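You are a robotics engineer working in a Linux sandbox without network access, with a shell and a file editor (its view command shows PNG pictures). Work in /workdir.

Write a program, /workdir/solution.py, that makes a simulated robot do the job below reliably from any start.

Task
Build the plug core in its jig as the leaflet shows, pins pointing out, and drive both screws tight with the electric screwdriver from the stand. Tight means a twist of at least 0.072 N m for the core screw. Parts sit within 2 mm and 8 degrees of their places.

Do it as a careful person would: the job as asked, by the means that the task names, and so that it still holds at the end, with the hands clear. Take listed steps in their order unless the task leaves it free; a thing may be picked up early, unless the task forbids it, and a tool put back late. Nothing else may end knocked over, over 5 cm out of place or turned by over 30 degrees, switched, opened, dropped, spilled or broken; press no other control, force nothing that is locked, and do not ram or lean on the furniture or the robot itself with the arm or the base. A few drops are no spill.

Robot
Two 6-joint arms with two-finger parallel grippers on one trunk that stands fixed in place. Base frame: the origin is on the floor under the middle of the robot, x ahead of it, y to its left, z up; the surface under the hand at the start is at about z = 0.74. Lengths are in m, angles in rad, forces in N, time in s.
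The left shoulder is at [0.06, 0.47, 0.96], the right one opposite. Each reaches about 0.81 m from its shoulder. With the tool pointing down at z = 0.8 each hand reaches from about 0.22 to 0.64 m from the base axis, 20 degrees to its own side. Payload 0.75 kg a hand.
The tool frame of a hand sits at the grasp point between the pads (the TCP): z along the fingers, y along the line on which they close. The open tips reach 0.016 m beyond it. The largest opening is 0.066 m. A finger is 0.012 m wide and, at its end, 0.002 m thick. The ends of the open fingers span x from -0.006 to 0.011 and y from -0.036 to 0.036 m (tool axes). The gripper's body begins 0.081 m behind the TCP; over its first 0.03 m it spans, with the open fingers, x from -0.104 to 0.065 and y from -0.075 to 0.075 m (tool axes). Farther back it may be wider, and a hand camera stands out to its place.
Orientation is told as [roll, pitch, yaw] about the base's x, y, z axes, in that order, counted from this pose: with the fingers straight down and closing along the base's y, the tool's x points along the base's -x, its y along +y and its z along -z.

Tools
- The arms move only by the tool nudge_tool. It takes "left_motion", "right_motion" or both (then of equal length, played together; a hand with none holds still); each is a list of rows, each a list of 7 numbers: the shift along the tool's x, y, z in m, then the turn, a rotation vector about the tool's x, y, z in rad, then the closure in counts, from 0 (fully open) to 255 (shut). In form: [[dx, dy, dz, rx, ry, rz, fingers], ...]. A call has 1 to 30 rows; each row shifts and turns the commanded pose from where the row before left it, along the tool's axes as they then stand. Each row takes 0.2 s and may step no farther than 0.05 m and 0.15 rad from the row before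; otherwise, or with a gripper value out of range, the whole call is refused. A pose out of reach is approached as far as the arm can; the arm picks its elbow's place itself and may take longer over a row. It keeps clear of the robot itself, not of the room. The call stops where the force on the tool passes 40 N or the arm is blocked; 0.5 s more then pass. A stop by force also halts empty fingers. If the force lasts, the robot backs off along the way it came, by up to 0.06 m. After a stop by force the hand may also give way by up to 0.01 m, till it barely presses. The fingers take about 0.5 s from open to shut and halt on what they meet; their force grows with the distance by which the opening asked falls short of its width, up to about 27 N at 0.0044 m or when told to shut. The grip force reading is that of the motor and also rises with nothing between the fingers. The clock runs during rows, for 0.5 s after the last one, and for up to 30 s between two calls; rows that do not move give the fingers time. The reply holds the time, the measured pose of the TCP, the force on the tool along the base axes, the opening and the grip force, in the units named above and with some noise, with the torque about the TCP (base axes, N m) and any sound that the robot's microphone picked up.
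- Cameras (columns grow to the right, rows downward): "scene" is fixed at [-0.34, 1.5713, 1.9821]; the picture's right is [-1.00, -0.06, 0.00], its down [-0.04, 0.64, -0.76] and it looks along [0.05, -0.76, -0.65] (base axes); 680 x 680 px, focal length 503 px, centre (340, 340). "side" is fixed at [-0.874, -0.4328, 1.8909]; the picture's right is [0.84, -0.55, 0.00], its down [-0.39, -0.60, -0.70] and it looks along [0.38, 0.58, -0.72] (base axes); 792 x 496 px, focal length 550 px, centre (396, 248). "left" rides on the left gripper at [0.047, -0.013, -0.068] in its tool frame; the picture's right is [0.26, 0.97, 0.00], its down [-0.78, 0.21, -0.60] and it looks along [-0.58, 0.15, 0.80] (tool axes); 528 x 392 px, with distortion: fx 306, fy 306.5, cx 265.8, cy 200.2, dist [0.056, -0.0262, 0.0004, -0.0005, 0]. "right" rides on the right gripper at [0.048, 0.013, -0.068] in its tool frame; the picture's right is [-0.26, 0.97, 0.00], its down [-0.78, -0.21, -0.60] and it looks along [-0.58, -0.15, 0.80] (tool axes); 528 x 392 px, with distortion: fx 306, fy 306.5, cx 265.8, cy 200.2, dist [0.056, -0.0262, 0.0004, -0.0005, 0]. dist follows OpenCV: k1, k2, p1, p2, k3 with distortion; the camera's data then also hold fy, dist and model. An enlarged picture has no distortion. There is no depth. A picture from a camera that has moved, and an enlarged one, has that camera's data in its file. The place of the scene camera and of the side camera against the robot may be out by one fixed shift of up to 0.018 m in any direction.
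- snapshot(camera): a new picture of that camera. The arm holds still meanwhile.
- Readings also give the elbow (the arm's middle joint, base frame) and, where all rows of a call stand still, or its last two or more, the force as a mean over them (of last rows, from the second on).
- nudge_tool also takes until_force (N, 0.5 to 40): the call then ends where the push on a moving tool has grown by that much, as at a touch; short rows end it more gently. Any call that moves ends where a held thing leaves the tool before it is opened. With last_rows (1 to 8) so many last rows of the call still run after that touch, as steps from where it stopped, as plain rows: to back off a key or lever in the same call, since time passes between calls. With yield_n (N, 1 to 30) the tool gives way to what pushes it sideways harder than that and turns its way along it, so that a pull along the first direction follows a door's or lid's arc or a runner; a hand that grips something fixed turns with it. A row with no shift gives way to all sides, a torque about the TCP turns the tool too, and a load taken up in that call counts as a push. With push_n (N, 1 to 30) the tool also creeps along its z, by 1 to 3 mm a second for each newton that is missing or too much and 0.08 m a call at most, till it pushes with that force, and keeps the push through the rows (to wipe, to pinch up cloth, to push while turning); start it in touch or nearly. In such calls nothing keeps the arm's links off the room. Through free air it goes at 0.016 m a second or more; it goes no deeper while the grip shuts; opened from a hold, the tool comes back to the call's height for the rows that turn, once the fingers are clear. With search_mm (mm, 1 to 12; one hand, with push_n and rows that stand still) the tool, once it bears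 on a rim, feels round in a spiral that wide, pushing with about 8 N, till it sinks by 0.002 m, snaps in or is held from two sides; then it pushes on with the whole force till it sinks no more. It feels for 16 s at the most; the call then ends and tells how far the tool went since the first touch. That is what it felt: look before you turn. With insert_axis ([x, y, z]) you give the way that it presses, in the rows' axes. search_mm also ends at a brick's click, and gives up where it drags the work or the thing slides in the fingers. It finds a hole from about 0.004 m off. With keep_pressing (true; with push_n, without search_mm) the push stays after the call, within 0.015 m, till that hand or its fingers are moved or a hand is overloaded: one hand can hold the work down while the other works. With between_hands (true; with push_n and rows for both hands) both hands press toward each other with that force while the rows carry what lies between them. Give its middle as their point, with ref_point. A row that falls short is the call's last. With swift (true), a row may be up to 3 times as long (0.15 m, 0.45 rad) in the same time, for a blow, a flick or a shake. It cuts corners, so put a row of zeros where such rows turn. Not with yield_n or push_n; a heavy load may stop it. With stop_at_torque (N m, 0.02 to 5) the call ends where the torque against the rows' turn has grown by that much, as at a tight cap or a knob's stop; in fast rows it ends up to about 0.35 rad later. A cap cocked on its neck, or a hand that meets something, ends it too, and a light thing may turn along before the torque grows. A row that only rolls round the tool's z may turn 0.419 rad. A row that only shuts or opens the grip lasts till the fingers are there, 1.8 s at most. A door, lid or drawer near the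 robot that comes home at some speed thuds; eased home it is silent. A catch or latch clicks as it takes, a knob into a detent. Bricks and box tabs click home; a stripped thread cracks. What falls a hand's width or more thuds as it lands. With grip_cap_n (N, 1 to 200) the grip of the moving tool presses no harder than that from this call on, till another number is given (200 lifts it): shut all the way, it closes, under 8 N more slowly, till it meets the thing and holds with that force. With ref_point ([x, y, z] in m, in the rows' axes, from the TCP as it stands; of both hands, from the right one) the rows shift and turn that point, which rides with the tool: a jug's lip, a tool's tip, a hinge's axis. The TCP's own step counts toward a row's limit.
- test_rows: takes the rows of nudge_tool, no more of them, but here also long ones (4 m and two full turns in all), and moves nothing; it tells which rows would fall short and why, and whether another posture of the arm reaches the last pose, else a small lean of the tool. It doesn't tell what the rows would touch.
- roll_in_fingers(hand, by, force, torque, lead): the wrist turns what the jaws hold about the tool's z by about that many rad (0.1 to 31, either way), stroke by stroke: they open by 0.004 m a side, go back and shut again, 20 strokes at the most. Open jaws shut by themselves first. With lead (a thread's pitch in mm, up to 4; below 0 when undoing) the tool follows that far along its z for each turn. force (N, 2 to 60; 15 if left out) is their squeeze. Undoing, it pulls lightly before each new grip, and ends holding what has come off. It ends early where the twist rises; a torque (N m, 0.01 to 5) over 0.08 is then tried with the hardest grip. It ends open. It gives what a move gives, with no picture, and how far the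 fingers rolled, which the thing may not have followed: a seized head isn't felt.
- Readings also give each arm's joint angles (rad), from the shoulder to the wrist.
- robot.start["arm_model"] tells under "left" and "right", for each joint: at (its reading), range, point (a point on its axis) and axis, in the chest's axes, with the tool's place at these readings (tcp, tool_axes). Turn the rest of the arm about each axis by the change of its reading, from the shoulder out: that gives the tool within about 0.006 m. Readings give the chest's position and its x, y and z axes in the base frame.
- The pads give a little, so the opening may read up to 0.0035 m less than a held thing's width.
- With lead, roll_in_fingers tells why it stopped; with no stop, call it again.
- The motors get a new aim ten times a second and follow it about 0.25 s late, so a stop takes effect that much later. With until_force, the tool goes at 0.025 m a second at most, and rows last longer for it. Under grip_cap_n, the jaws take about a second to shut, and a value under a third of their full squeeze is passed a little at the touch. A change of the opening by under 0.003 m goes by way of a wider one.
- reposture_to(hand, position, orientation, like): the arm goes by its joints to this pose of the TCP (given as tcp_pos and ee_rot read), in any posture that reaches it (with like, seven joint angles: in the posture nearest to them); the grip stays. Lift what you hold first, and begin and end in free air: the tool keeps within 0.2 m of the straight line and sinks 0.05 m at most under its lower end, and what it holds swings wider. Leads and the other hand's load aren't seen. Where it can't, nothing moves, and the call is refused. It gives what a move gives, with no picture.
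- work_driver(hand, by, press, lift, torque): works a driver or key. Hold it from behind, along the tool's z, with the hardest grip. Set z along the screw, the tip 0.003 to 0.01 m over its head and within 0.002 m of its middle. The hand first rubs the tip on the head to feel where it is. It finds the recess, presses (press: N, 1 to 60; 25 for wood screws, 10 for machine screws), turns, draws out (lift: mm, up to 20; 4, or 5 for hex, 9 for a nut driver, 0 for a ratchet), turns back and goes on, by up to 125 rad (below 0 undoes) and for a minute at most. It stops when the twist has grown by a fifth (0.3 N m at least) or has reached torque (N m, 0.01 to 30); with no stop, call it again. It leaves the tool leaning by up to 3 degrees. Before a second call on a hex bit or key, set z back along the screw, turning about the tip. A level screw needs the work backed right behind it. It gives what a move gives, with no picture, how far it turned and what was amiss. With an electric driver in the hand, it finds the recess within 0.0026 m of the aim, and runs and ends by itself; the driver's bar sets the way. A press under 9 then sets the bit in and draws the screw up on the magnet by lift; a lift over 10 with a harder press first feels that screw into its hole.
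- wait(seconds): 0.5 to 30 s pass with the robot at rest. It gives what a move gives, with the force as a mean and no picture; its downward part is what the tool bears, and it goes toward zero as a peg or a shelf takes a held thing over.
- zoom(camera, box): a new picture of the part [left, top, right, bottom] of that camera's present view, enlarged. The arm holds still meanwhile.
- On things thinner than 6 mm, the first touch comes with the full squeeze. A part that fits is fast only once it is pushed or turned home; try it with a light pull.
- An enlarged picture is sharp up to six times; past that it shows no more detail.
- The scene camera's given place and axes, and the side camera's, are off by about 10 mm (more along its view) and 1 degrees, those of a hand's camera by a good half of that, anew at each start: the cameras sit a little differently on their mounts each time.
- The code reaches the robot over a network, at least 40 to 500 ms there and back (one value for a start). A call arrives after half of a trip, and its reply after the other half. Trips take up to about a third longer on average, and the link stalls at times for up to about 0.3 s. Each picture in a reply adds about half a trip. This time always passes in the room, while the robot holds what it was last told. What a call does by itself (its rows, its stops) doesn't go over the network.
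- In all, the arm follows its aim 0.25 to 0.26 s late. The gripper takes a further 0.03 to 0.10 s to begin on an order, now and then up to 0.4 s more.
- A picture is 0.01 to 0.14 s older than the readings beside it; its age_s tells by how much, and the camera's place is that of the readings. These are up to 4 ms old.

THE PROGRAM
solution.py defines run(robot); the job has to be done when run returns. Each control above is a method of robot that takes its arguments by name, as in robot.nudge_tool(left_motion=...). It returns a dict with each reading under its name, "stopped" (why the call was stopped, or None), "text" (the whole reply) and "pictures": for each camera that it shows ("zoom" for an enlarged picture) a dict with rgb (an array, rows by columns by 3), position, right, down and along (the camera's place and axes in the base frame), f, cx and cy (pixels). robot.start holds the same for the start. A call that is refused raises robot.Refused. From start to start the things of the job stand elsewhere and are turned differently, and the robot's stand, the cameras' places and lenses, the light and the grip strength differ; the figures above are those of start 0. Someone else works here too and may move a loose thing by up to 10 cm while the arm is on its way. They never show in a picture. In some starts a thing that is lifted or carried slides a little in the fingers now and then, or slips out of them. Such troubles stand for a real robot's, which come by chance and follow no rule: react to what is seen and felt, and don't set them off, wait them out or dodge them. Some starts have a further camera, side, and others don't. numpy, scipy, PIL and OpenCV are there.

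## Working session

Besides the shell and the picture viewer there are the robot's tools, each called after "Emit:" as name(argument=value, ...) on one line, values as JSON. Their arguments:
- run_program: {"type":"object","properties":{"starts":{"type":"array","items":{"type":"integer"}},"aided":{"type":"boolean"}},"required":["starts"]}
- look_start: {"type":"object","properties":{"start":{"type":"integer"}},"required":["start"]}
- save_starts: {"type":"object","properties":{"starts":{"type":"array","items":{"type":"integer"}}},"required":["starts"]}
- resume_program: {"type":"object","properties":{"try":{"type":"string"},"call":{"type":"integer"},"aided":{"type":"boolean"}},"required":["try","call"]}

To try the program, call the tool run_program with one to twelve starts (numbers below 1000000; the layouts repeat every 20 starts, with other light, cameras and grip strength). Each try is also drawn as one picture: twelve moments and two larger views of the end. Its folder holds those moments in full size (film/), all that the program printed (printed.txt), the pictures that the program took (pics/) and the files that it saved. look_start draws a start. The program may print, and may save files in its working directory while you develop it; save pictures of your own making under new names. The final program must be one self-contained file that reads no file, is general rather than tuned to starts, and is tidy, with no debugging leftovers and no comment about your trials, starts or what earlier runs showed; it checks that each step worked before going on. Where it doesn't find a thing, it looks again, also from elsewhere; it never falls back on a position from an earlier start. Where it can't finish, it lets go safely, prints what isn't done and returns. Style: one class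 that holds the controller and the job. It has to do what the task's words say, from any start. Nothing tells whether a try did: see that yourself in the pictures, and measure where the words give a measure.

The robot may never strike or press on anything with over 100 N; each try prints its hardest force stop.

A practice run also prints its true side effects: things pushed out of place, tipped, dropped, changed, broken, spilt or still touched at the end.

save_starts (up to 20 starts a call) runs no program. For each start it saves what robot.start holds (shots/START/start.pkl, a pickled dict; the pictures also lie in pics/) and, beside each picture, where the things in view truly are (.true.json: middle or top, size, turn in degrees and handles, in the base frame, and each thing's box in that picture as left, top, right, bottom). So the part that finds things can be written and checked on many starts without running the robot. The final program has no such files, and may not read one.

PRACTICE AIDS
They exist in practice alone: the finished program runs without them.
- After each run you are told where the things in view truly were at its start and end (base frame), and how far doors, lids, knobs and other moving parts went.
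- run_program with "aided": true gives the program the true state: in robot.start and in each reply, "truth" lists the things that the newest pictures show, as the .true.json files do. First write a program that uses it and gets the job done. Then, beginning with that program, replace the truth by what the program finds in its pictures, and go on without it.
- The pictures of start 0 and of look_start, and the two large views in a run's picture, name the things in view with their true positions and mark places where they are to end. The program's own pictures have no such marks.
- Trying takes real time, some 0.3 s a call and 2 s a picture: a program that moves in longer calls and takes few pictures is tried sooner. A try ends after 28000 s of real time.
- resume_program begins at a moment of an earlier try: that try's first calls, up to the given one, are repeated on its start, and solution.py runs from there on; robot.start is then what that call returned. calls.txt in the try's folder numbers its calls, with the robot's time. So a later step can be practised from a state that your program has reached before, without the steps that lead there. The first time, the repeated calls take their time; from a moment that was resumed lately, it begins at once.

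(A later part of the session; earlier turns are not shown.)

```bash
cd /workdir && cat src/c_vision.py
```

```text
# ---------------------------------------------------------------- pictures

NEAR = 0.01


def project(picture, points):
    """Pixels of points given in the camera's frame."""
    return points[..., :2] / np.maximum(points[..., 2:], 1e-4) * picture["f"] + picture["centre"]


def sight_lines(picture, pixels):
    flat = (np.asarray(pixels, float) - picture["centre"]) / picture["f"]
    return np.concatenate([flat, np.ones_like(flat[..., :1])], -1)


def as_picture(reply):
    return {"rgb": reply["rgb"].astype(np.float32), "f": reply["f"],
            "centre": np.array([reply["cx"], reply["cy"]]) - 0.5}


def shrunk(picture, factor):
    rgb = cv2.resize(picture["rgb"], None, fx=1 / factor, fy=1 / factor, interpolation=cv2.INTER_AREA)
    return dict(picture, rgb=rgb, f=picture["f"] / factor, centre=(picture["centre"] + 0.5) / factor - 0.5)


def sample(image, pixels, mode=cv2.INTER_LINEAR):
    grid = np.asarray(pixels, np.float32).reshape(len(pixels), -1, 2)
    values = cv2.remap(image, grid, None, mode, borderMode=cv2.BORDER_REPLICATE)
    return values.reshape(np.shape(pixels)[:-1] + image.shape[2:])


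def in_front(loop):
    """The part of a polygon that lies in front of the camera."""
    kept = []
    for a, b in zip(loop, np.roll(loop, -1, 0)):
        if a[2] >= NEAR:
            kept.append(a)
        if (a[2] >= NEAR) != (b[2] >= NEAR):
            kept.append(a + (b - a) * (NEAR - a[2]) / (b[2] - a[2]))
    return np.array(kept).reshape(-1, 3)


def render(picture, bodies, ground):
    """Flat colours, inverse depth and body number at each pixel, for bodies posed in the camera's frame."""
    height, width = picture["rgb"].shape[:2]
    nearness = np.zeros((height, width), np.float32)
    face_at = np.zeros((height, width), np.int32)
    colours, owners = [ground], [-1]
    across = ((np.arange(width) - picture["centre"][0]) / picture["f"]).astype(np.float32)
    down = ((np.arange(height) - picture["centre"][1]) / picture["f"]).astype(np.float32)
    for number, body in enumerate(bodies):
        model, pose = body["model"], body["pose"]
        points = apply(pose, model["points"])
        pixels = project(picture, points)
        normals = model["normal"] @ pose[:3, :3].T
        offsets = np.sum(normals * apply(pose, model["centre"]), 1)
        cut = points[:, 2].min() < NEAR
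        if not cut and (np.any(pixels.max(0) < 0) or np.any(pixels.min(0) > (width, height))):
            continue
        for face in np.flatnonzero(offsets < -1e-6):
            loops = [project(picture, in_front(points[s])) if cut else pixels[s] for s in model["loops"][face]]
            if not len(loops[0]):
                continue
            x0, y0 = np.maximum(loops[0].min(0), 0).astype(int)
            x1, y1 = np.minimum(loops[0].max(0) + 2, (width, height)).astype(int)
            if x0 >= x1 or y0 >= y1:
                continue
            mask = np.zeros((y1 - y0, x1 - x0), np.uint8)
            cv2.fillPoly(mask, [((p - (x0, y0)) * 16).astype(np.int32) for p in loops if len(p)], 1, shift=4)
            a, b, c = (normals[face] / offsets[face]).tolist()
            depths = np.maximum(points[model["loops"][face][0], 2], NEAR)
            plane = np.clip(a * across[x0:x1] + (b * down[y0:y1, None] + c), 1 / depths.max(), 1 / depths.min())
            nearer = (mask > 0) & (plane > nearness[y0:y1, x0:x1])
            nearness[y0:y1, x0:x1][nearer] = plane[nearer]
            face_at[y0:y1, x0:x1][nearer] = len(colours)
            colours.append(model["colour"][face])
            owners.append(number)
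    return np.array(colours, np.float32)[face_at], nearness, np.array(owners, np.float32)[face_at]


def visible_edges(picture, body, drawing, spacing=5.0):
    """Points on the body's edges that should show, with the change of colour expected across each."""
    colours, nearness, _ = drawing
    model, pose = body["model"], body["pose"]
    start, end = apply(pose, model["start"]), apply(pose, model["end"])
    facing = [np.sum(model[side] @ pose[:3, :3].T * (start + end), 1) < 0 for side in ("one side", "other side")]
    sharp = np.sum(model["one side"] * model["other side"], 1) < 0.75
    shown = (facing[0] != facing[1]) | (facing[0] & facing[1] & sharp)
    lengths = np.minimum(length(project(picture, end) - project(picture, start)), 600) * shown
    ends = np.cumsum(lengths)
    along = np.arange(spacing / 2, ends[-1], spacing)
    edge = np.searchsorted(ends, along)
    share = ((ends[edge] - along) / lengths[edge])[:, None]
    local = model["start"][edge] * share + model["end"][edge] * (1 - share)
    points = apply(pose, local)
    pixels = project(picture, points)
    tangent = unit(project(picture, points + 0.01 * (end - start)[edge]) - pixels)
    normal = tangent[:, ::-1] * (1, -1)
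    found = {"local": local, "pixel": pixels, "normal": normal, "trust": model["trust"][edge],
             "change": np.zeros_like(local)}
    if not len(local):
        return found
    sides = pixels[:, None] + normal[:, None] * np.array([-1.6, 1.6])[:, None]
    colour = sample(colours, sides, cv2.INTER_NEAREST)
    change = colour[:, 1] - colour[:, 0]
    nearest = 1 / np.maximum(sample(nearness, sides, cv2.INTER_NEAREST).min(1), 1e-3)
    keep = (length(change) > 0.15 * length(colour.mean(1)) + 6) & (points[:, 2] > NEAR)
    keep &= points[:, 2] < nearest * (1 + 3 / picture["f"]) + 0.5 * MM
    keep &= np.all((pixels > 3) & (pixels < np.array(colours.shape[1::-1]) - 4), 1)
    if "known" in picture:
        keep &= sample(picture["known"]["edges"], project(picture["known"], points)) < 0.5
    found["change"] = unit(change)
    return {key: value[keep] for key, value in found.items()}


def edge_candidates(picture, edges, reach):
    """For each edge point the offsets (pixels along its normal) and strengths of the likeliest edges."""
    offsets = np.arange(-reach - 2, reach + 3)
    normal = edges["normal"][:, None]
    line = edges["pixel"][:, None] + normal * offsets[:, None]
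    profile = sum(sample(picture["rgb"], line + k * normal[..., ::-1] * (1, -1)) for k in (-2, -1, 0, 1, 2)) / 5
    slope = profile[:, 2:] - profile[:, :-2]
    rise = np.einsum("nkc,nc->nk", slope, edges["change"])
    before, here, after = rise[:, :-2], rise[:, 1:-1], rise[:, 2:]
    contrast = np.maximum(here, 0) ** 2 / (length(slope[:, 1:-1]) + 1) / (length(profile[:, 2:-2]) + 60)
    strength = np.where((here > before) & (here >= after), contrast ** 2 / (contrast ** 2 + 0.06 ** 2), 0)
    place = offsets[2:-2] + 0.5 * (after - before) / np.maximum(2 * here - before - after, 1e-6)
    best = np.argsort(-strength, 1)[:, :4]
    return np.clip(np.take_along_axis(place, best, 1), -99, 99), np.take_along_axis(strength, best, 1)


def edge_jacobian(picture, points, normal, pose):
    """How far edge points move along their normals (pixels) per step of the pose that carries them."""
    pull = np.c_[normal, -np.sum(normal * points[:, :2], 1) / points[:, 2]] * picture["f"] / points[:, 2:]
    return np.hstack([pull @ pose[:3, :3], np.cross(points - pose[:3, 3], pull) @ pose[:3, :3]])


def refine(picture, bodies, groups, ground, reaches=(10, 4)):
    """Fits bodies to the picture's edges, moving them in place.

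    A group has a `pose` (camera frame), the `spread` by which that may be off and the `step` taken
    so far; it carries all bodies that list it in their `groups`, and all groups that list it too.
    Each fitted body gets `match`, the share of its edges found, and `shown`, their length in pixels.
    """
    names = list(groups)
    stiffness = np.concatenate([groups[name]["spread"] for name in names]) ** -2.0
    fitted = [body for body in bodies if body.get("fitted", body["groups"])]
    for reach in reaches:
        drawing = render(picture, bodies, ground)
        parts = []
        for number, body in enumerate(fitted):
            edges = body["edges"] = visible_edges(picture, body, drawing)
            body["match"], body["shown"] = 0.0, 5.0 * edges["trust"].sum()
            if len(edges["trust"]):
                points = apply(body["pose"], edges["local"])
                rows = [edge_jacobian(picture, points, edges["normal"], groups[name]["pose"])
                        * (name in body["groups"]) for name in names]
                parts.append((np.hstack(rows), *edge_candidates(picture, edges, reach), edges["trust"],
                              np.full(len(points), number)))
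        if not parts:
            return
        rows, places, strengths, trust, owner = map(np.concatenate, zip(*parts))
        taken = np.concatenate([groups[name]["step"] for name in names])
        step = np.zeros(len(taken))
        for width in np.geomspace(0.6 * reach, max(0.9, 0.15 * reach), 12):
            odds = strengths * np.exp(-0.5 * ((places - (rows @ step)[:, None]) / width) ** 2)
            total = odds.sum(1) + 1e-9
            weight = trust * total / (total + 0.15) / 1.5 ** 2
            normal = rows.T @ (rows * weight[:, None]) + np.diag(stiffness)
            step = np.linalg.solve(normal, rows.T @ (weight * (odds * places).sum(1) / total) - stiffness * taken)
        hit = np.minimum(1, 3 * strengths * np.exp(-0.5 * ((places - (rows @ step)[:, None]) / 1.3) ** 2)).max(1)
        for number in np.unique(owner):
            fitted[number]["match"] = np.average(hit[owner == number], weights=trust[owner == number])
        covariance = np.linalg.inv(normal)
        for k, name in enumerate(names):
            groups[name]["doubt"] = covariance[6 * k:6 * k + 6, 6 * k:6 * k + 6]
            move_group(bodies, groups, name, step[6 * k:6 * k + 6])


def move_group(bodies, groups, name, step):
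    group = groups[name]
    axes, pivot = group["pose"][:3, :3], group["pose"][:3, 3]
    change = frame(turn(axes @ step[3:]), pivot + axes @ step[:3]) @ frame(None, -pivot)
    group["step"] = group["step"] + step
    for item in [*bodies, *groups.values()]:
        if item is group or name in item.get("groups", ()):
            item["pose"] = change @ item["pose"]


def slopes_of(picture, margin):
    """Colour gradients (rows by columns by 6), evened out for contrast, with a blank margin round them."""
    rgb = cv2.GaussianBlur(picture["rgb"], (0, 0), 0.8)
    slopes = np.concatenate([cv2.Sobel(rgb, -1, 1, 0), cv2.Sobel(rgb, -1, 0, 1)], 2)
    slopes /= (length(slopes) + 0.25 * (length(rgb) + 60))[..., None]
    return np.pad(slopes, ((margin, margin), (margin, margin), (0, 0)))


def best_shift(picture, bodies, groups, name, ground, reach, trials=((0, 0, 0, 0, 0, 0),)):
    """Slides a group over the picture by up to `reach` pixels, after each trial step.

    Returns how well its edges fit at best, and the step that brings it there.
    """
    drawing = render(picture, bodies, ground)
    members = [(body["pose"], visible_edges(picture, body, drawing, 2.0))
               for body in bodies if name in body["groups"] and body.get("fitted", True)]
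    points = np.vstack([apply(pose, edges["local"]) for pose, edges in members])
    if len(points) < 8:
        return 0.0, np.zeros(6)
    few = slice(None, None, 1 + len(points) // 300)
    normal, change, trust = (np.concatenate([edges[key] for _, edges in members])[few]
                             for key in ("normal", "change", "trust"))
    wanted = (normal[:, :, None] * change[:, None, :]).reshape(-1, 6).astype(np.float32)
    slopes = slopes_of(picture, reach)
    pose, size = groups[name]["pose"], 2 * reach + 1
    offsets = np.stack(np.meshgrid(np.arange(size), np.arange(size)), -1) - reach
    best = (-1.0, None)
    for trial in trials:
        tried = moved(pose, np.array(trial, float))
        there = apply(tried @ inverse(pose), points[few])
        pixels = np.clip(np.rint(project(picture, there)).astype(int), 0, np.array(picture["rgb"].shape[1::-1]) - 1)
        votes = sum(weight * np.maximum(slopes[y:y + size, x:x + size] @ want, 0) ** 2
                    for (x, y), want, weight in zip(pixels, wanted, trust.tolist())) / trust.sum()
        votes = votes * (1 - 0.12 * (length(offsets) / reach) ** 2)
        if votes.max() > best[0]:
            middle = there.mean(0)
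            sight = sight_lines(picture, project(picture, middle) + offsets.reshape(-1, 2)[votes.argmax()])
            best = (float(votes.max()), step_between(pose, shifted(tried, sight * middle[2] - middle)))
    return best


def copies(bodies, groups):
    return [dict(body) for body in bodies], {name: dict(group) for name, group in groups.items()}


def evidence(bodies):
    """The length of edges found, less a penalty for those missed, in pixels."""
    return sum(body["shown"] * (body["match"] - 0.5) for body in bodies if body["fitted"])


def track(picture, bodies, groups):
    """The bodies and groups fitted to the picture; a group that fits badly is sought farther off."""
    def settled(scene):
        refine(shrunk(picture, 2), *scene, GREEN, (8, 4))
        refine(picture, *scene, GREEN, (5, 3))
        return scene

    best = settled(copies(bodies, groups))
    small = shrunk(picture, 3)
    for number, name in enumerate(groups):
        if all(body["match"] > 0.85 for body in best[0] if body["name"] == name):
            continue
        scene = copies(*best) if number else copies(bodies, groups)
        move_group(*scene, name, -scene[1][name]["step"])
        doubt, distance = groups[name]["spread"], length(groups[name]["pose"][:3, 3])
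        reach = int(np.clip(3 * doubt[:3].max() / distance * small["f"], 3, 60))
        trials = np.pad(lattice(*[(0, -1.5 * angle, 1.5 * angle) if angle > 0.6 * doubt[3:].max() else (0,)
                                  for angle in doubt[3:]]), ((0, 0), (3, 0)))
        move_group(*scene, name, best_shift(small, *scene, name, GREEN, reach, trials)[1])
        best = max(best, settled(scene), key=lambda fit: evidence(fit[0]))
    return best


def colour_masks(picture):
    """Where the picture shows each colour of the job, judged against the green of the table."""
    def shades(rgb):
        return cv2.split(cv2.cvtColor(rgb, cv2.COLOR_RGB2HSV))

    rgb = cv2.GaussianBlur(picture["rgb"], (0, 0), 0.7)
    hue, depth, value = shades(rgb)
    table = (abs(hue - 155) < 35) & (depth > 0.2) & (value > 45)
    if table.mean() > 0.03:
        hue, depth, value = shades(rgb * np.float32(GREEN / np.median(rgb[table], 0)))
    return {"green": (abs(hue - 155) < 25) & (depth > 0.22) & (value > 55),
            "blue": (abs(hue - 222) < 22) & (depth > 0.45) & (value > 70),
            "orange": (abs(hue - 15) < 13) & (depth > 0.45) & (value > 110),
            "red": (abs(hue - 180) > 167) & (depth > 0.45) & (value > 90),
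            "brass": (abs(hue - 60) < 33) & (depth > 0.3) & (value > 70),
            "pale": (depth < 0.2) & (value > 145),
            "grey": (depth < np.where(abs(hue - 222) < 30, 0.42, 0.2)) & (value < 190),
            "black": (depth < 0.35) & (value < 70)}


def edge_field(rgb):
    """At each pixel the strength of the edge, as a vector at twice its angle."""
    across, down = np.split(slopes_of({"rgb": rgb}, 0), 2, -1)
    return np.stack([np.sum(across ** 2 - down ** 2, -1), np.sum(2 * across * down, -1)], -1)


def outline_fits(picture, votes, model, poses, reach):
    """Slides the model's outline in each pose over a map of votes; the poses so found, best first.

    Where the edges of known things are marked in the picture, all its other edges vote too.
    """
    def cut(image):
        return cv2.warpAffine(cv2.GaussianBlur(image, (0, 0), 0.4 / scale), np.c_[np.eye(2) * scale, slack - corner],
                              (56 + 2 * slack,) * 2)

    middle = model["points"].mean(0)
    centre = apply(poses[0], middle)
    scale = 22 * centre[2] / picture["f"] / length(model["points"] - middle).max()
    slack = int(reach / centre[2] * picture["f"] * scale) + 1
    corner = project(picture, centre) * scale - 28
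    window = {"rgb": np.zeros((56, 56, 3)), "f": picture["f"] * scale, "centre": picture["centre"] * scale - corner}
    clues = cut(votes)
    if "known" in picture:
        clues = np.dstack([clues, edge_field(cut(picture["rgb"])) * cut(1 - picture["known"]["edges"])[..., None]])
    fits = []
    for pose in poses:
        colours, _, outline = render(window, [{"model": model, "pose": pose}], BLUE)
        pattern = (outline + 1) / max(np.sum(outline + 1), 1)
        if "known" in picture:
            pattern = np.dstack([0.12 * (outline + 1), edge_field(colours)])
            pattern /= 10 * length(pattern.ravel()) + 1
        _, score, _, place = cv2.minMaxLoc(cv2.matchTemplate(clues, pattern, cv2.TM_CCORR))
        shift = (np.array(place) - slack) * centre[2] / window["f"]
        fits.append((score, shifted(pose, np.r_[shift, 0])))
    return sorted(fits, key=lambda fit: -fit[0])


def fit_to_looks(looks, model, pose, doubt):
    """Fits one thing to pictures from several places; returns its pose and its body in each of them."""
    middle = apply(pose, model["points"].mean(0))
    weights, pulls, found = np.zeros((6, 6)), np.zeros(6), []
    for look in looks:
        to_camera = inverse(look["camera"])
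        pivot = facing(apply(to_camera, middle))
        body = {"name": "sought", "model": model, "pose": to_camera @ pose, "groups": ["sought"], "fitted": True}
        bodies, groups = track(look, [*look["bodies"], body],
                               {"sought": {"pose": pivot, "spread": doubt, "step": np.zeros(6)}})
        axes = np.kron(np.eye(2), (look["camera"] @ pivot)[:3, :3])
        weight = axes / spread(1, 1, 8, 3, 3, 1) ** 2 * (0.01 + bodies[-1]["match"] ** 4)
        weights, pulls = weights + weight @ axes.T, pulls + weight @ groups["sought"]["step"]
        found.append(bodies[-1])
    step = np.linalg.solve(weights, pulls)
    return frame(turn(step[3:]), middle + step[:3]) @ frame(None, -middle) @ pose, found


def fit_in_fingers(picture, bodies, groups, name):
    """Fits a held thing that may have slid or swung between the pads; the less it has swung, the likelier.

    A glossy face may have any colour, so the fits are judged by where edges run, whatever their colours.
    """
    def explained(scene):
        drawn = edge_field(render(small, scene, GREEN)[0])
        return np.sum(drawn * (edges - 0.08 * drawn))

    small, fits = shrunk(picture, 2), []
    edges = edge_field(small["rgb"])
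    others = [body for body in bodies if body["name"] != name]
    slides = [spread(slide, 0, 0, 0, 0, 0) for slide in np.arange(-8, 8.1, 0.5)]
    for tilt in (0, -5, 5, -11, 11, -18, 18, -26, 26, -36, 36, -50, 50):
        scene = copies(bodies, groups)
        move_group(*scene, name, spread(0, 0, 0, 0, tilt, 0))
        move_group(*scene, name, best_shift(small, *scene, name, GREEN, 2, slides)[1])
        scene[1][name]["step"] = np.zeros(6)
        refine(small, *scene, GREEN, (5, 3))
        refine(picture, *scene, GREEN, (4, 3))
        swing = abs(step_between(groups[name]["pose"], scene[1][name]["pose"])[4])
        body = next(body for body in scene[0] if body["name"] == name)
        painted = dict(body, model=dict(body["model"], colour=255 * abs(body["model"]["normal"])))
        gain = explained([*others, painted]) - explained(others)
        fits.append((gain * (1 - 0.1 * np.tanh(swing / (10 * DEG))), body))
        DEBUG.append((tilt, gain, step_between(groups[name]["pose"], scene[1][name]["pose"]), body["match"]))
    return max(fits, key=lambda fit: fit[0])[1]
DEBUG=[]
```

```bash
cd /workdir && cat src/e_job.py
```

```text
# ---------------------------------------------------------------- the job

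# The leaflet's steps in their order: each part, what it goes into, and where.
SEATS = {
    "shell": ("jig", at(0, 0, JIG_FLOOR)),
    "first fork": ("shell", at(5.95, 6.78, SLOT_FLOOR)),
    "second fork": ("shell", at(5.95, -6.78, SLOT_FLOOR)),
    "divider": ("shell", at(5.45, 0, SLOT_FLOOR)),
    "cutout": ("shell", at(-14.05, 0, SLOT_FLOOR)),
    "carrier": ("shell", at(26.5, 0, SLOT_FLOOR)),
    "cover": ("shell", at(0, 0, SHELL_FLANGE)),
    "first screw": ("cover", at(0, SCREW_HOLE, 4)),
    "second screw": ("cover", at(0, -SCREW_HOLE, 4)),
}
SEAT_DEPTHS = {"shell": 6, "fork": 8, "divider": 8, "cutout": 8, "carrier": 8, "cover": 4, "screw": 12}
GUIDED = 4
ENTRY_TILTS = {"shell": (1.5, 1.5), "fork": (9, 3.5), "divider": (10, 3), "cutout": (5, 6), "carrier": (4, 5),
               "cover": (-1, -1), "screw": (5, 5)}
SCREWS = ("first screw", "second screw")
DRIVER_SOCKET = at(0, 0, 6)
DRIVER_WEIGHT, DRIVING_PRESS = 2.5, 17.0
COLOURS = {"holder": "orange", "tray": "blue", "stand": "pale", "jig": "pale", "shell": "grey", "cover": "grey",
           "cutout": "pale", "fork": "brass", "divider": "black", "carrier": "black", "screw": "black",
           "driver": "black"}
BOLTED = ("stand", "jig")
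FIXTURES = ("holder", "tray", *BOLTED)
NAMES = (*FIXTURES, *SEATS, "driver", "leaflet")

ARM_DOUBT = np.r_[np.array([1.2, 1.2, 1.5, 2.5, 2.5, 2.5]) * DEG, 0.02, 0.02, spread(1.5, 1.5, 1.5, 0.5, 0.5, 0.5),
                  np.full(3, 1.0 * MM)]
FAR, CLOSE = spread(15, 15, 10, 3, 3, 4), spread(5, 5, 2, 0.2, 0.2, 3)
POCKETED, UNPROVEN = spread(0.5, 0.5, 0.003, 0.01, 0.01, 2), spread(0.4, 0.4, 2, 2, 2, 3)
THREADED, LOOSE = spread(0.25, 0.25, 3, 0.01, 0.01, 0.01), spread(3, 3, 0.15, 3, 3, 6)
HELD, SLID = spread(1.5, 0.3, 0.15, 0.4, 3, 1.5), spread(3, 0.6, 0.3, 0.8, 14, 3)
LYING, LEANING = spread(1.5, 1.5, 0.3, 2, 2, 6), spread(1.5, 1.5, 0.3, 5, 5, 9)
WOBBLY = {"fork": spread(0.7, 0.7, 0.1, 8, 0.5, 2), "divider": spread(0.7, 0.7, 0.1, 9, 0.5, 2),
          "cutout": spread(0.7, 0.7, 0.1, 0.5, 2, 3), "carrier": spread(0.7, 0.7, 0.1, 0.5, 4, 3),
          "screw": spread(0.7, 0.7, 0.3, 12, 12, 0.01)}
TOUCH, BUMP = 3.0, 14.0
HOVER = 0.035
DETOUR = 8.0
OPEN = 66.0


def worth(guess):
    """How well pictures bear out a guess at a part's pose; lying flat is likelier than leaning."""
    return evidence(guess["bodies"]) * (0.7 if guess["rest"] is None else 1)


class PlugCoreJob:
    """The controller of both arms and the job that they do.

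    A step that goes wrong but can be tried again raises InterruptedError; RuntimeError ends the job.
    """

    def __init__(self, robot):
        self.robot = robot
        self.joints, self.aim, self.mount, self.nominal_mount = {}, {}, {}, {}
        self.bias = {hand: np.zeros(6) for hand in HANDS}
        self.lean = {hand: np.zeros(6) for hand in HANDS}
        self.closure = {hand: 0 for hand in HANDS}
        self.load = {hand: 0.0 for hand in HANDS}
        self.parked = set()
        self.take(robot.start)
        # One Kalman filter holds the errors of both arms and the places of all free-standing things.
        sizes = [len(ARM_DOUBT)] * 2 + [4] * len(NAMES)
        self.slots = dict(zip(HANDS + NAMES, np.split(np.arange(sum(sizes)), np.cumsum(sizes))))
        self.estimate = np.zeros(sum(sizes))
        self.covariance = np.diag(np.r_[ARM_DOUBT, ARM_DOUBT, np.zeros(4 * len(NAMES))] ** 2)
        # What bears each thing (None if it stands free), its pose on that, and the socket's pose if it is in one.
        self.base, self.local, self.socket = {}, {}, {}
        self.done, self.last_seen = [], {}
        self.overviews = []
        self.setbacks, self.chance = 0, np.random.default_rng(0)

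    # ------------------------------------------------------------ where things are

    def tool(self, hand):
        return true_pose(hand, self.joints[hand], self.estimate[self.slots[hand]])

    def camera(self, hand):
        return self.tool(hand) @ self.mount[hand]

    def joints_for(self, hand, poses):
        """The readings at which the tool truly has one or many poses."""
        errors = self.estimate[self.slots[hand]]
        joints = backward(hand, frame(None, -errors[14:]) @ poses @ inverse(moved(np.eye(4), errors[8:14])))
        return joints - joint_errors(joints - joint_errors(joints, errors), errors)

    def pose_of(self, name, estimate=None):
        if name in HANDS:
            return self.tool(name)
        if self.base[name]:
            return self.pose_of(self.base[name]) @ self.local[name]
        place = (self.estimate if estimate is None else estimate)[self.slots[name]]
        return frame(about_z(place[3]), place[:3]) @ self.local[name]

    def stack_under(self, name):
        """The thing and all that bears it, from the bottom up."""
        return [*self.stack_under(self.base[name]), name] if self.base.get(name) else [name]

    def note_standing(self, name, pose, doubt=0.1, height_doubt=0.3 * MM):
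        self.base[name], self.local[name], self.socket[name] = None, frame(pose[:3, :3]), None
        self.restart(self.slots[name], np.r_[pose[:3, 3], 0], [doubt, doubt, height_doubt, 10 * doubt])

    def restart(self, slot, values, doubts):
        self.estimate[slot] = values
        self.covariance[slot, :] = self.covariance[:, slot] = 0
        self.covariance[slot, slot] = np.square(doubts)

    def note_carried(self, name, base, pose):
        self.base[name], self.local[name], self.socket[name] = base, inverse(self.pose_of(base)) @ pose, None

    def note_seated(self, name, base, socket):
        self.base[name], self.local[name], self.socket[name] = base, socket, socket

    def forget(self, name):
        for other in [other for other, base in self.base.items() if base == name]:
            self.forget(other)
        if self.base[name] != "holder":
            self.last_seen[name] = self.middle_of(name)
        del self.base[name]

    def learn(self, hand, name, seen, doubt):
        """Corrects the arm's errors and the thing's place by the pose in which the camera saw it."""
        def surprise(estimate):
            camera = true_pose(hand, self.joints[hand], estimate[self.slots[hand]]) @ self.mount[hand]
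            return step_between(seen, inverse(camera) @ self.pose_of(name, estimate) @ inverse(self.local[name]))

        slot = self.slots[name]
        if name not in BOLTED:
            self.covariance[slot, slot] += np.square([1 * MM, 1 * MM, 0, 1 * DEG])
        along_sight = np.r_[0.004 * seen[:3, 3] @ seen[:3, :3], 0, 0, 0]
        noise = 9 * doubt + np.diag(spread(0.15, 0.15, 0.15, 0.4, 0.4, 0.3) ** 2) + np.outer(along_sight, along_sight)
        estimate, slopes = self.estimate, np.zeros((6, len(self.estimate)))
        for first in (True, False, False):
            gap = surprise(estimate)
            for index in np.r_[self.slots[hand], slot]:
                slopes[:, index] = (surprise(estimate + 1e-5 * (np.arange(len(estimate)) == index)) - gap) / 1e-5
            if first:
                self.oddness = gap @ np.linalg.solve(slopes @ self.covariance @ slopes.T + noise, gap)
                if self.oddness > 25 and name not in BOLTED:
                    self.covariance[slot, slot] += np.square([30 * MM, 30 * MM, 0, 20 * DEG])
            gain = self.covariance @ slopes.T @ np.linalg.inv(slopes @ self.covariance @ slopes.T + noise)
            estimate = self.estimate - gain @ (gap + slopes @ (self.estimate - estimate))
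        self.estimate, self.covariance = estimate, self.covariance - gain @ slopes @ self.covariance
        self.covariance = (self.covariance + self.covariance.T) / 2

    # ------------------------------------------------------------ moving

    def take(self, reply):
        self.reading = reply
        for hand in HANDS:
            rotation = Rotation.from_euler("xyz", reply[hand + "_ee_rot"]).as_matrix() @ FINGERS_DOWN
            self.joints[hand] = backward(hand, frame(rotation, reply[hand + "_tcp_pos"]))

    def opening(self, hand):
        return self.reading[hand + "_width"] / MM

    def force(self, hand):
        """What pushes on the tool, the weight of what it carries aside."""
        felt = self.reading.get(hand + "_mean force", self.reading[hand + "_contact_force"])
        return np.array(felt) + UP * self.weight_in(hand)

    def weight_in(self, hand):
        return DRIVER_WEIGHT * (self.base.get("driver") == hand)

    def aim_for(self, hand, joints):
        """The aim at which the joints, friction aside, come to rest at those angles."""
        return joints - sag(hand, joints, self.load[hand] + self.weight_in(hand)) + self.bias[hand]

    def reset_aim(self, hand):
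        """Makes the commanded pose known, without moving far."""
        self.aim[hand] = self.aim_for(hand, self.joints[hand])
        self.lean[hand] = np.zeros(6)
        pose = forward(hand, self.aim[hand])
        angles = Rotation.from_matrix(pose[:3, :3] @ FINGERS_DOWN).as_euler("xyz")
        self.take(self.robot.reposture_to(hand=hand, position=pose[:3, 3].tolist(), orientation=angles.tolist()))

    def send(self, hand, aims):
        """Commands the joints' aims row by row."""
        rows = []
        for aim in aims:
            for count in itertools.count(2):
                poses = [forward(hand, joints) for joints in np.linspace(self.aim[hand], aim, count)]
                steps = np.array([step_between(*pair) for pair in zip(poses, poses[1:])])
                if length(steps[:, :3]).max() < 0.047 and length(steps[:, 3:]).max() < 0.145:
                    break
            rows += [step + [self.closure[hand]] for step in steps.tolist()]
            self.aim[hand] = aim
        for first in range(0, len(rows), 30):
            self.take(self.robot.nudge_tool(**{hand + "_motion": rows[first:first + 30]}))
            reason = self.reading["stopped"]
            if reason:
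                self.load[hand] = 0
                self.reset_aim(hand)
                raise InterruptedError(reason)

    def steer(self, hand, route, free=True, extra=0.0):
        """Leads the joints along a route, aiming far enough ahead to overcome their friction.

        In free air, what the joints still lack afterwards is added to later aims.
        """
        here, lean, aims = self.joints[hand], self.lean[hand], []
        for joints in route:
            share = np.clip((joints - here) / (0.0006, 0.001, 0.002, 0.002, 0.002, 0.004), -1, 1)
            here, lean = joints, share * PLAY + (1 - abs(share)) * lean
            aims.append(self.aim_for(hand, joints) + lean)
        self.send(hand, np.array(aims) + extra)
        ahead = here + lean - self.joints[hand]
        self.lean[hand] = np.clip(ahead, -PLAY, PLAY)
        if free and length(self.force(hand) * (0.4, 0.4, 1)) < TOUCH + 0.5:
            change = (ahead - self.lean[hand]) * (0.7, 0.7, 0.6, 0.4, 0.25, 0.4)
            self.bias[hand] = np.clip(self.bias[hand] + change, -0.025, 0.025)

    def approach(self, hand, goal, point=TIP, tolerance=0.7 * MM, tries=6, stride=8 * MM):
        """Brings a point of the tool straight to its goal, correcting by the readings on the way."""
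        start = self.tool(hand)
        way = gap_between(start, goal, point)
        count = int(length(way[:3]) / stride) + 1
        for k in range(1, count + tries):
            share = min(k / count, 1)
            rotation = turn(share * way[3:]) @ start[:3, :3]
            target = frame(rotation, apply(start, point) + share * way[:3] - rotation @ point)
            self.steer(hand, [self.joints_toward(hand, target, point)])
            if length(self.force(hand)) > BUMP:
                self.relax(hand)
                raise InterruptedError("the hand has met something")
            gap = gap_between(self.tool(hand), goal, point)
            if k >= count and length(gap[:3] * (1, 1, 0.7)) < tolerance and length(gap[3:]) < 20 * tolerance:
                break

    def lower(self, hand, goal, point=TIP, stride=2 * MM):
        """Lets a point of the tool down till it is at its goal or something bears it."""
        def left():
            return -gap_between(self.tool(hand), goal, point)[2]

        weight = self.load[hand]
        for _ in range(int(left() / stride) + 6):
            before = left()
            if before < 0.7 * MM or self.force(hand)[2] > TOUCH:
                break
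            self.steer(hand, [self.joints_toward(hand, raised(goal, max(before - stride, 0)), point)], False)
            self.load[hand] -= 1.0 * (before - left() < 0.3 * MM)
        self.load[hand] = weight

    def relax(self, hand):
        """Takes the push off the joints, so that the arm stays put when the fingers open or shut."""
        self.lean[hand] = np.zeros(6)
        self.steer(hand, [self.joints[hand]], False)

    def joints_toward(self, hand, goal, point):
        """Joints that put the point at its goal, sparing the sticky big joints where the wrist can do it."""
        gap = gap_between(self.tool(hand), goal, point)
        if length(gap[:3]) > 4 * MM or length(gap[3:]) > 3 * DEG:
            return self.joints_for(hand, goal)
        weights = 1 / spread(0.2, 0.2, 0.4, 0.6, 0.6, 0.6)
        slopes = arm_jacobian(hand, self.joints[hand], point) * weights[:, None]
        reluctance = np.array([0.006, 0.006, 0.003, 0.02, 0.02, 0.05]) ** -2
        return self.joints[hand] + np.linalg.solve(slopes.T @ slopes + np.diag(reluctance), slopes.T @ (gap * weights))

    def set_fingers(self, hand, opening):
        self.closure[hand] = int(round(255 * (1 - np.clip(opening / OPEN, 0, 1))))
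        self.send(hand, [self.aim[hand]])

    def obstacles(self, *ignored):
        return height_maps([{"model": SHAPES[kind_of(name)], "pose": self.pose_of(name)}
                            for name, base in self.base.items() if name not in ignored and base not in HANDS])

    def clearance(self, hand, poses, opening, maps):
        """For each pose of the tool, the height to spare under hand and forearm."""
        spare = [headroom(heights, poses, points) - margin * MM
                 for heights, points, margin in zip(maps, hand_points(opening), (0.6, 2, 7))]
        forearm = forearm_points(hand, backward(hand, poses))
        return np.min([*spare, np.min(forearm[..., 2] - height_under(maps[-1], forearm), 1)], 0)

    def route_to(self, hand, goal):
        """Joint angles, row by row, that lift the hand over what stands between it and the goal."""
        start, maps = self.tool(hand), self.obstacles()
        errors = self.estimate[self.slots[hand]]
        load = [apply(self.local[name], SHAPES[kind_of(name)]["points"][::4])
                for name, base in self.base.items() if base == hand]
        best = (-np.inf, None)
        for rise, pull in sorted(itertools.product((0, 0.03, 0.06, 0.1, 0.15, 0.21, 0.28), (0, 0.05, 0.11)), key=sum):
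            level = min(start[2, 3], goal[2, 3]) + rise
            up, down = (self.joints_for(hand, np.array([raised(pose, share * max(level - pose[2, 3], 0))
< truncated lines 287-369 >
...seen = {body["name"]: body["match"] for body in bodies if body["fitted"] and body["shown"] > 60
                and body["match"] > (0.7 if body["name"] in POCKETS else 0.55)}
        poses = {hand: inverse(self.mount[hand]), **{body["name"]: body["pose"] for body in bodies}}
        for name, group in groups.items():
            base = self.base[name]
            if not base and name not in seen:
                return {}
            if not base:
                self.learn(hand, name, group["pose"], group["doubt"])
            elif name in seen:
                self.local[name] = inverse(poses[base]) @ poses[name]
        return seen

    def find_mount(self, hand):
        """Finds how the camera sits on the hand from the outline of its fingers."""
        fits = []
        for opening in (40, OPEN):
            self.set_fingers(hand, opening)
            picture = self.picture(hand)
            pose = inverse(self.nominal_mount[hand])
            fingers = {"name": "fingers", "model": fingers_shape(self.opening(hand)), "pose": pose,
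                       "groups": ["fingers"], "fitted": True}
            groups = {"fingers": {"pose": pose, "spread": spread(6, 6, 6, 0.4, 0.4, 0.4), "step": np.zeros(6)}}
            trials = [np.r_[pose[2, :3] * depth * MM, 0, 0, 0] for depth in range(-12, 13, 3)]
            step = best_shift(shrunk(picture, 3), [fingers], groups, "fingers", GREEN, 25, trials)[1]
            move_group([fingers], groups, "fingers", step)
            fits += [body for body in track(picture, [fingers], groups)[0] if body["match"] > 0.55]
        if fits:
            steps = [step_between(pose, body["pose"]) for body in fits]
            self.mount[hand] = inverse(moved(pose, np.mean(steps, 0)))
        return bool(fits)

    def scan(self, hand):
        """Looks over the hand's whole view for those large things whose places are unknown."""
        wide = self.picture(hand)
        masks = colour_masks(wide)
        self.overviews.append((hand, self.joints[hand], wide, masks))
        for name in FIXTURES:
            if name in self.base and self.share_in_view(hand, wide, name) > 0.7:
                if not self.study(hand, wide, {name: FAR}) and name not in BOLTED:
                    self.forget(name)
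        for name in (*FIXTURES, "shell", "cover", *{"driver"} & set(self.last_seen)):
            for votes, point in self.patches(hand, wide, masks, name) if name not in self.base else ():
                if self.recognise(hand, wide, votes, point, name):
                    break
        return wide, masks

    def share_in_view(self, hand, picture, name):
        bodies, _ = self.scene(hand, {})
        body = next(body for body in bodies if body["name"] == name)
        pixels = project(picture, apply(body["pose"], body["model"]["points"]))
        free = sample(render(picture, bodies[:1], GREEN)[2], pixels, cv2.INTER_NEAREST) < 0
        return np.mean(free & np.all((pixels > 0) & (pixels < picture["rgb"].shape[1::-1]), 1))

    def votes_for(self, hand, picture, masks, name):
        """For each pixel 1 if it has the thing's colour, -1 if not, and 0 if something known may have it there."""
        colour, (bodies, _) = COLOURS[kind_of(name)], self.scene(hand, {})
        shades, _, owners = render(picture, bodies, GREEN)
        alike = [number for number, body in enumerate(bodies)
                 if body["name"] in ("fingers", "driver", "leaflet") or COLOURS[kind_of(body["name"])] == colour]
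        known = np.isin(owners, alike) | (colour == "black") & (shades.max(2) < 70)
        return np.float32(np.where(masks[colour], 1, -1) * (cv2.dilate(np.uint8(known), np.ones((5, 5))) == 0))

    def patches(self, hand, picture, masks, name):
        """Patches of the thing's colour and size that nothing known explains: votes for it, and its place."""
        kind, camera, votes = kind_of(name), self.camera(hand), self.votes_for(hand, picture, masks, name)
        mark, size = (masks["red"], 0.02) if kind == "stand" else (masks[COLOURS[kind]], size_of(name))
        heights = self.obstacles(*NAMES * (name in FIXTURES))[0] + (0.108 if kind == "stand" else 0.006)
        found = []
        for outline in cv2.findContours(np.uint8(mark & (votes != 0)), cv2.RETR_LIST, cv2.CHAIN_APPROX_NONE)[0]:
            if cv2.contourArea(outline, True) < -6:
                middle, sides, _ = cv2.minAreaRect(outline)
                depths = np.arange(0.05, 0.7, MM)
                sight = apply(camera, np.outer(depths, sight_lines(picture, middle)))
                hit = np.argmax(sight[:, 2] < height_under(heights, sight))
                ratio = (max(sides) + 1) * depths[hit] / picture["f"] / size
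                if hit and 0.4 < ratio < 1.7 and self.on_bench(sight[hit]):
                    found.append((abs(np.log(ratio)), sight[hit]))
        return [(votes, point) for _, point in sorted(found, key=lambda patch: patch[0])[:3]]

    def on_bench(self, points, margin=0.0):
        """Whether points lie over this station's part of the bench, to which the jig is bolted."""
        if "jig" not in self.base:
            return np.all(abs(points[..., :2] - (0.44, 0)) < (0.28, 0.52), -1)
        return np.all(abs(apply(inverse(self.pose_of("jig")), points)[..., :2]) + margin < (0.385, 0.23), -1)

    def likely_poses(self, hand, picture, votes, spot, kind, rests, count, reach):
        """The attitudes and poses (camera frame) in which a thing near that spot fits the picture, best first."""
        options, stride = [], 6 if size_of(kind) > 0.1 else 15
        for rest in rests:
            yaws = np.arange(0, 360 if abs(rest[2, 2]) < 0.999 else ALIKE_AFTER.get(kind, 360), stride) - 180
            poses = inverse(self.camera(hand)) @ np.array([frame(about_z(yaw * DEG), spot) @ rest for yaw in yaws])
            options += [(score, kind, rest, pose)
                        for score, pose in outline_fits(picture, votes, SHAPES[kind], poses, reach)[:count]]
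        return [option[1:] for option in sorted(options, key=lambda option: -option[0]) if option[0] > 0.3]

    def best_pose(self, hand, picture, name, options, doubt):
        """Fits the options to the picture's edges and returns the best one's body, with its attitude and doubt."""
        fits = []
        for kind, rest, pose in options:
            bodies = self.scene(hand, {})[0][:1 if name in FIXTURES else None]
            bodies.append({"name": name, "kind": kind, "rest": rest, "model": SHAPES[kind], "pose": pose,
                           "groups": [name], "fitted": True})
            if kind == "stand":
                bodies.insert(1, dict(bodies[-1], name="driver", model=SHAPES["driver"], fitted=False))
            pivot = frame(self.camera(hand)[:3, :3].T, pose[:3, 3])
            groups = {name: {"pose": pivot, "spread": doubt, "step": np.zeros(6)}}
            refine(shrunk(picture, 3), bodies, groups, GREEN, (8, 5, 3))
            fits.append((bodies, groups))
        fits = [track(picture, *fit) for fit in sorted(fits, key=lambda fit: -evidence(fit[0]))[:4]]
        bodies, groups = max(fits, key=lambda fit: evidence(fit[0]))
        return dict(bodies[-1], doubt=groups[name].get("doubt"))

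    def recognise(self, hand, wide, votes, point, name):
        """Tries a large thing in every attitude on a patch of its colour, and notes it if it fits."""
        kind, size = kind_of(name), size_of(name)
        spot = np.r_[point[:2], TABLE if name in FIXTURES else height_under(self.obstacles()[0], point)]
        options = [option for rival in (("shell", "cover") if kind in ("shell", "cover") else (kind,))
                   for option in self.likely_poses(hand, wide, votes, spot, rival, resting_poses(rival), 8, size / 3)]
        if not options:
            return False
        close = self.picture(hand, apply(self.camera(hand) @ options[0][2], SHAPES[kind]["points"].mean(0)),
                             0.8 * size + 0.01)
        found = [self.best_pose(hand, close, name, options, spread(15, 15, 10, 3, 3, 10))]
        prop = self.prop_near(spot, size) if name in self.last_seen and name not in FIXTURES else None
        if prop and found[0]["match"] < 0.75 and name != "driver":
            options += self.likely_poses(hand, wide, votes, spot, kind, leaning_poses(kind), 2, size / 3)
            found.append(self.best_pose(hand, close, name, options, spread(5, 5, 5, 12, 12, 12)))
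        body = max(found, key=lambda body: evidence([body]))
        if body["match"] < 0.6 or body["kind"] != kind or body["shown"] < 1.3 * size / body["pose"][2, 3] * close["f"]:
            return False
        pose = self.camera(hand) @ body["pose"]
        rest = max(resting_poses(kind), key=lambda rest: rest[2, :3] @ pose[2, :3])
        if prop and rest[2, :3] @ pose[2, :3] < np.cos(6 * DEG):
            self.note_carried(name, prop, pose)
            return True
        self.note_standing(name, laid_flat(pose, rest, spot[2]), height_doubt=(0.3 if name in FIXTURES else 2) * MM)
        self.learn(hand, name, body["pose"] @ inverse(self.local[name]), body["doubt"])
        if name == "stand" and "driver" not in (*self.base, *self.last_seen):
            self.note_seated("driver", "stand", DRIVER_SOCKET)
        return True

    def close_look(self, hand, name, point, reach):
        """A close picture of where a small part may lie, and its likeliest poses there, each with its attitude."""
        kind, size = kind_of(name), size_of(name)
        prop = self.prop_near(point, size)
        if prop:
            self.study(hand, self.picture(hand, point, 0.07), self.doubts_about(hand, prop))
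        look = self.picture(hand, point, reach + size)
        look.update(camera=self.camera(hand), bodies=self.scene(hand, {})[0])
        brush = np.ones((2 + int(MM / length(point - look["camera"][:3, 3]) * look["f"]),) * 2)
        edges = cv2.morphologyEx(render(look, look["bodies"], GREEN)[0].sum(2), cv2.MORPH_GRADIENT, brush)
        look["known"] = dict(look, edges=np.float32(edges > 0))
        votes = self.votes_for(hand, look, colour_masks(look), name)
        spot, guesses = np.r_[point[:2], height_under(self.obstacles()[0], point)], []
        for flat in (True, False)[:1 + bool(prop)]:
            rests = resting_poses(kind) if flat else leaning_poses(kind)
            for _, rest, pose in self.likely_poses(hand, look, votes, spot, kind, rests, 3 if flat else 1, reach)[:8]:
                pose, bodies = fit_to_looks([look], SHAPES[kind], look["camera"] @ pose, LYING if flat else LEANING)
                guesses.append({"pose": pose, "rest": rest if flat else None, "bodies": bodies})
        return look, sorted(guesses, key=worth, reverse=True)[:5]

    def identify(self, name, look, guesses):
        """Tests guesses at a small part's pose from two more sides, and notes the best if it holds."""
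        model, looks = SHAPES[kind_of(name)], [look]
        point = apply(guesses[0]["pose"], model["points"].mean(0))
        for hand, pose in self.views_of(point, 0.15, (5, -10, 20), 0.7)[:2]:
            self.travel(hand, pose)
            look, more = self.close_look(hand, name, point, 10 * MM)
            looks, guesses = looks + [look], guesses + more
        heights = self.obstacles()[0]
        for guess in guesses:
            pose, rest = fit_to_looks(looks, model, guess["pose"], LOOSE)[0], guess["rest"]
            if rest is not None:
                points = apply(pose, np.vstack([model["points"], model["centre"]]))
                floors = height_under(heights, points)
                pose = laid_flat(pose, rest, floors[abs(floors - points[:, 2].min()).argmin()])
            guess.update(pose=pose, bodies=fit_to_looks(looks, model, pose, spread(1.5, 1.5, 0.15, 1, 1, 1.8))[1])
        best = max(guesses, key=worth)
        if np.mean([body["match"] for body in best["bodies"]]) < 0.68:
            return False
        if best["rest"] is None:
            self.note_carried(name, self.prop_near(point, 0.1), best["pose"])
        else:
            self.note_standing(name, best["pose"], 5 * MM)
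        return True

    def prop_near(self, point, reach):
        """The fixture, if any, against which a thing at that point may lean."""
        gaps = [(max((abs(apply(inverse(self.pose_of(name)), point)) - SHAPES[name]["points"].max(0))[:2]), name)
                for name in FIXTURES if name in self.base]
        return min(gaps + [(reach / 2, "")])[1]

    def find_leaflet(self):
        """Finds the leaflet's easel as a long straight border between green table and white paper."""
        cell = 0.005
        ground = lattice(np.arange(0, 1.1, cell), np.arange(-0.8, 0.8, cell), [TABLE]).reshape(220, 320, 3)
        green = pale = np.zeros(ground.shape[:2], bool)
        for hand, joints, picture, masks in self.overviews:
            camera = true_pose(hand, joints, self.estimate[self.slots[hand]]) @ self.mount[hand]
            pixels = np.float32(project(picture, apply(inverse(camera), ground)))
            green = green | (cv2.remap(np.uint8(masks["green"]), pixels, None, cv2.INTER_NEAREST) > 0)
            pale = pale | (cv2.remap(np.uint8(masks["pale"]), pixels, None, cv2.INTER_NEAREST) > 0)
        votes = np.float32(np.where(green, -1, pale))
        offsets = lattice(np.arange(-55, 56), np.arange(-55, 56), [0]).reshape(111, 111, 3) * cell
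        fits = []
        for yaw in np.arange(-135, -44, 1.5) * DEG:
            along, back, _ = np.moveaxis(offsets @ about_z(yaw), -1, 0)
            stencil = np.where((abs(along) < 0.21) & (back > 0), 1, -1) * (abs(along) < 0.25) * (abs(back) < 0.03)
            scores = cv2.filter2D(votes, -1, np.float32(stencil / abs(stencil).sum())) * (ground[..., 0] < 0.75)
            scores *= abs(ground[..., 1]) < 0.45
            fits.append((scores.max(), frame(about_z(yaw), ground.reshape(-1, 3)[scores.argmax()])))
        score, pose = max(fits, key=lambda fit: fit[0])
        if score > 0.45:
            self.note_standing("leaflet", pose)
            for name in [name for name in SEATS if name in self.base]:
                along, back, _ = apply(inverse(pose), self.middle_of(name))
                if back > 0 and abs(along) < 0.21 + back:
                    del self.base[name]

    def survey(self):
        """Looks over the bench from above with both hands."""
        for hand in HANDS:
            self.reset_aim(hand)
        for pitch, heading in ((-8, 0), (5, 20), (-15, -20)):
            for hand, side in (("right", -1), ("left", 1)):
                for y in (0.02, 0.14, 0.26)[::-side]:
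                    self.travel(hand, hand_pose((0.25, side * y, 1.04), -side * (8 + heading) * DEG, pitch * DEG))
                    if hand in self.mount or self.find_mount(hand):
                        self.scan(hand)
            self.find_leaflet()
            if all(name in self.base for name in (*FIXTURES, "leaflet")):
                break
```

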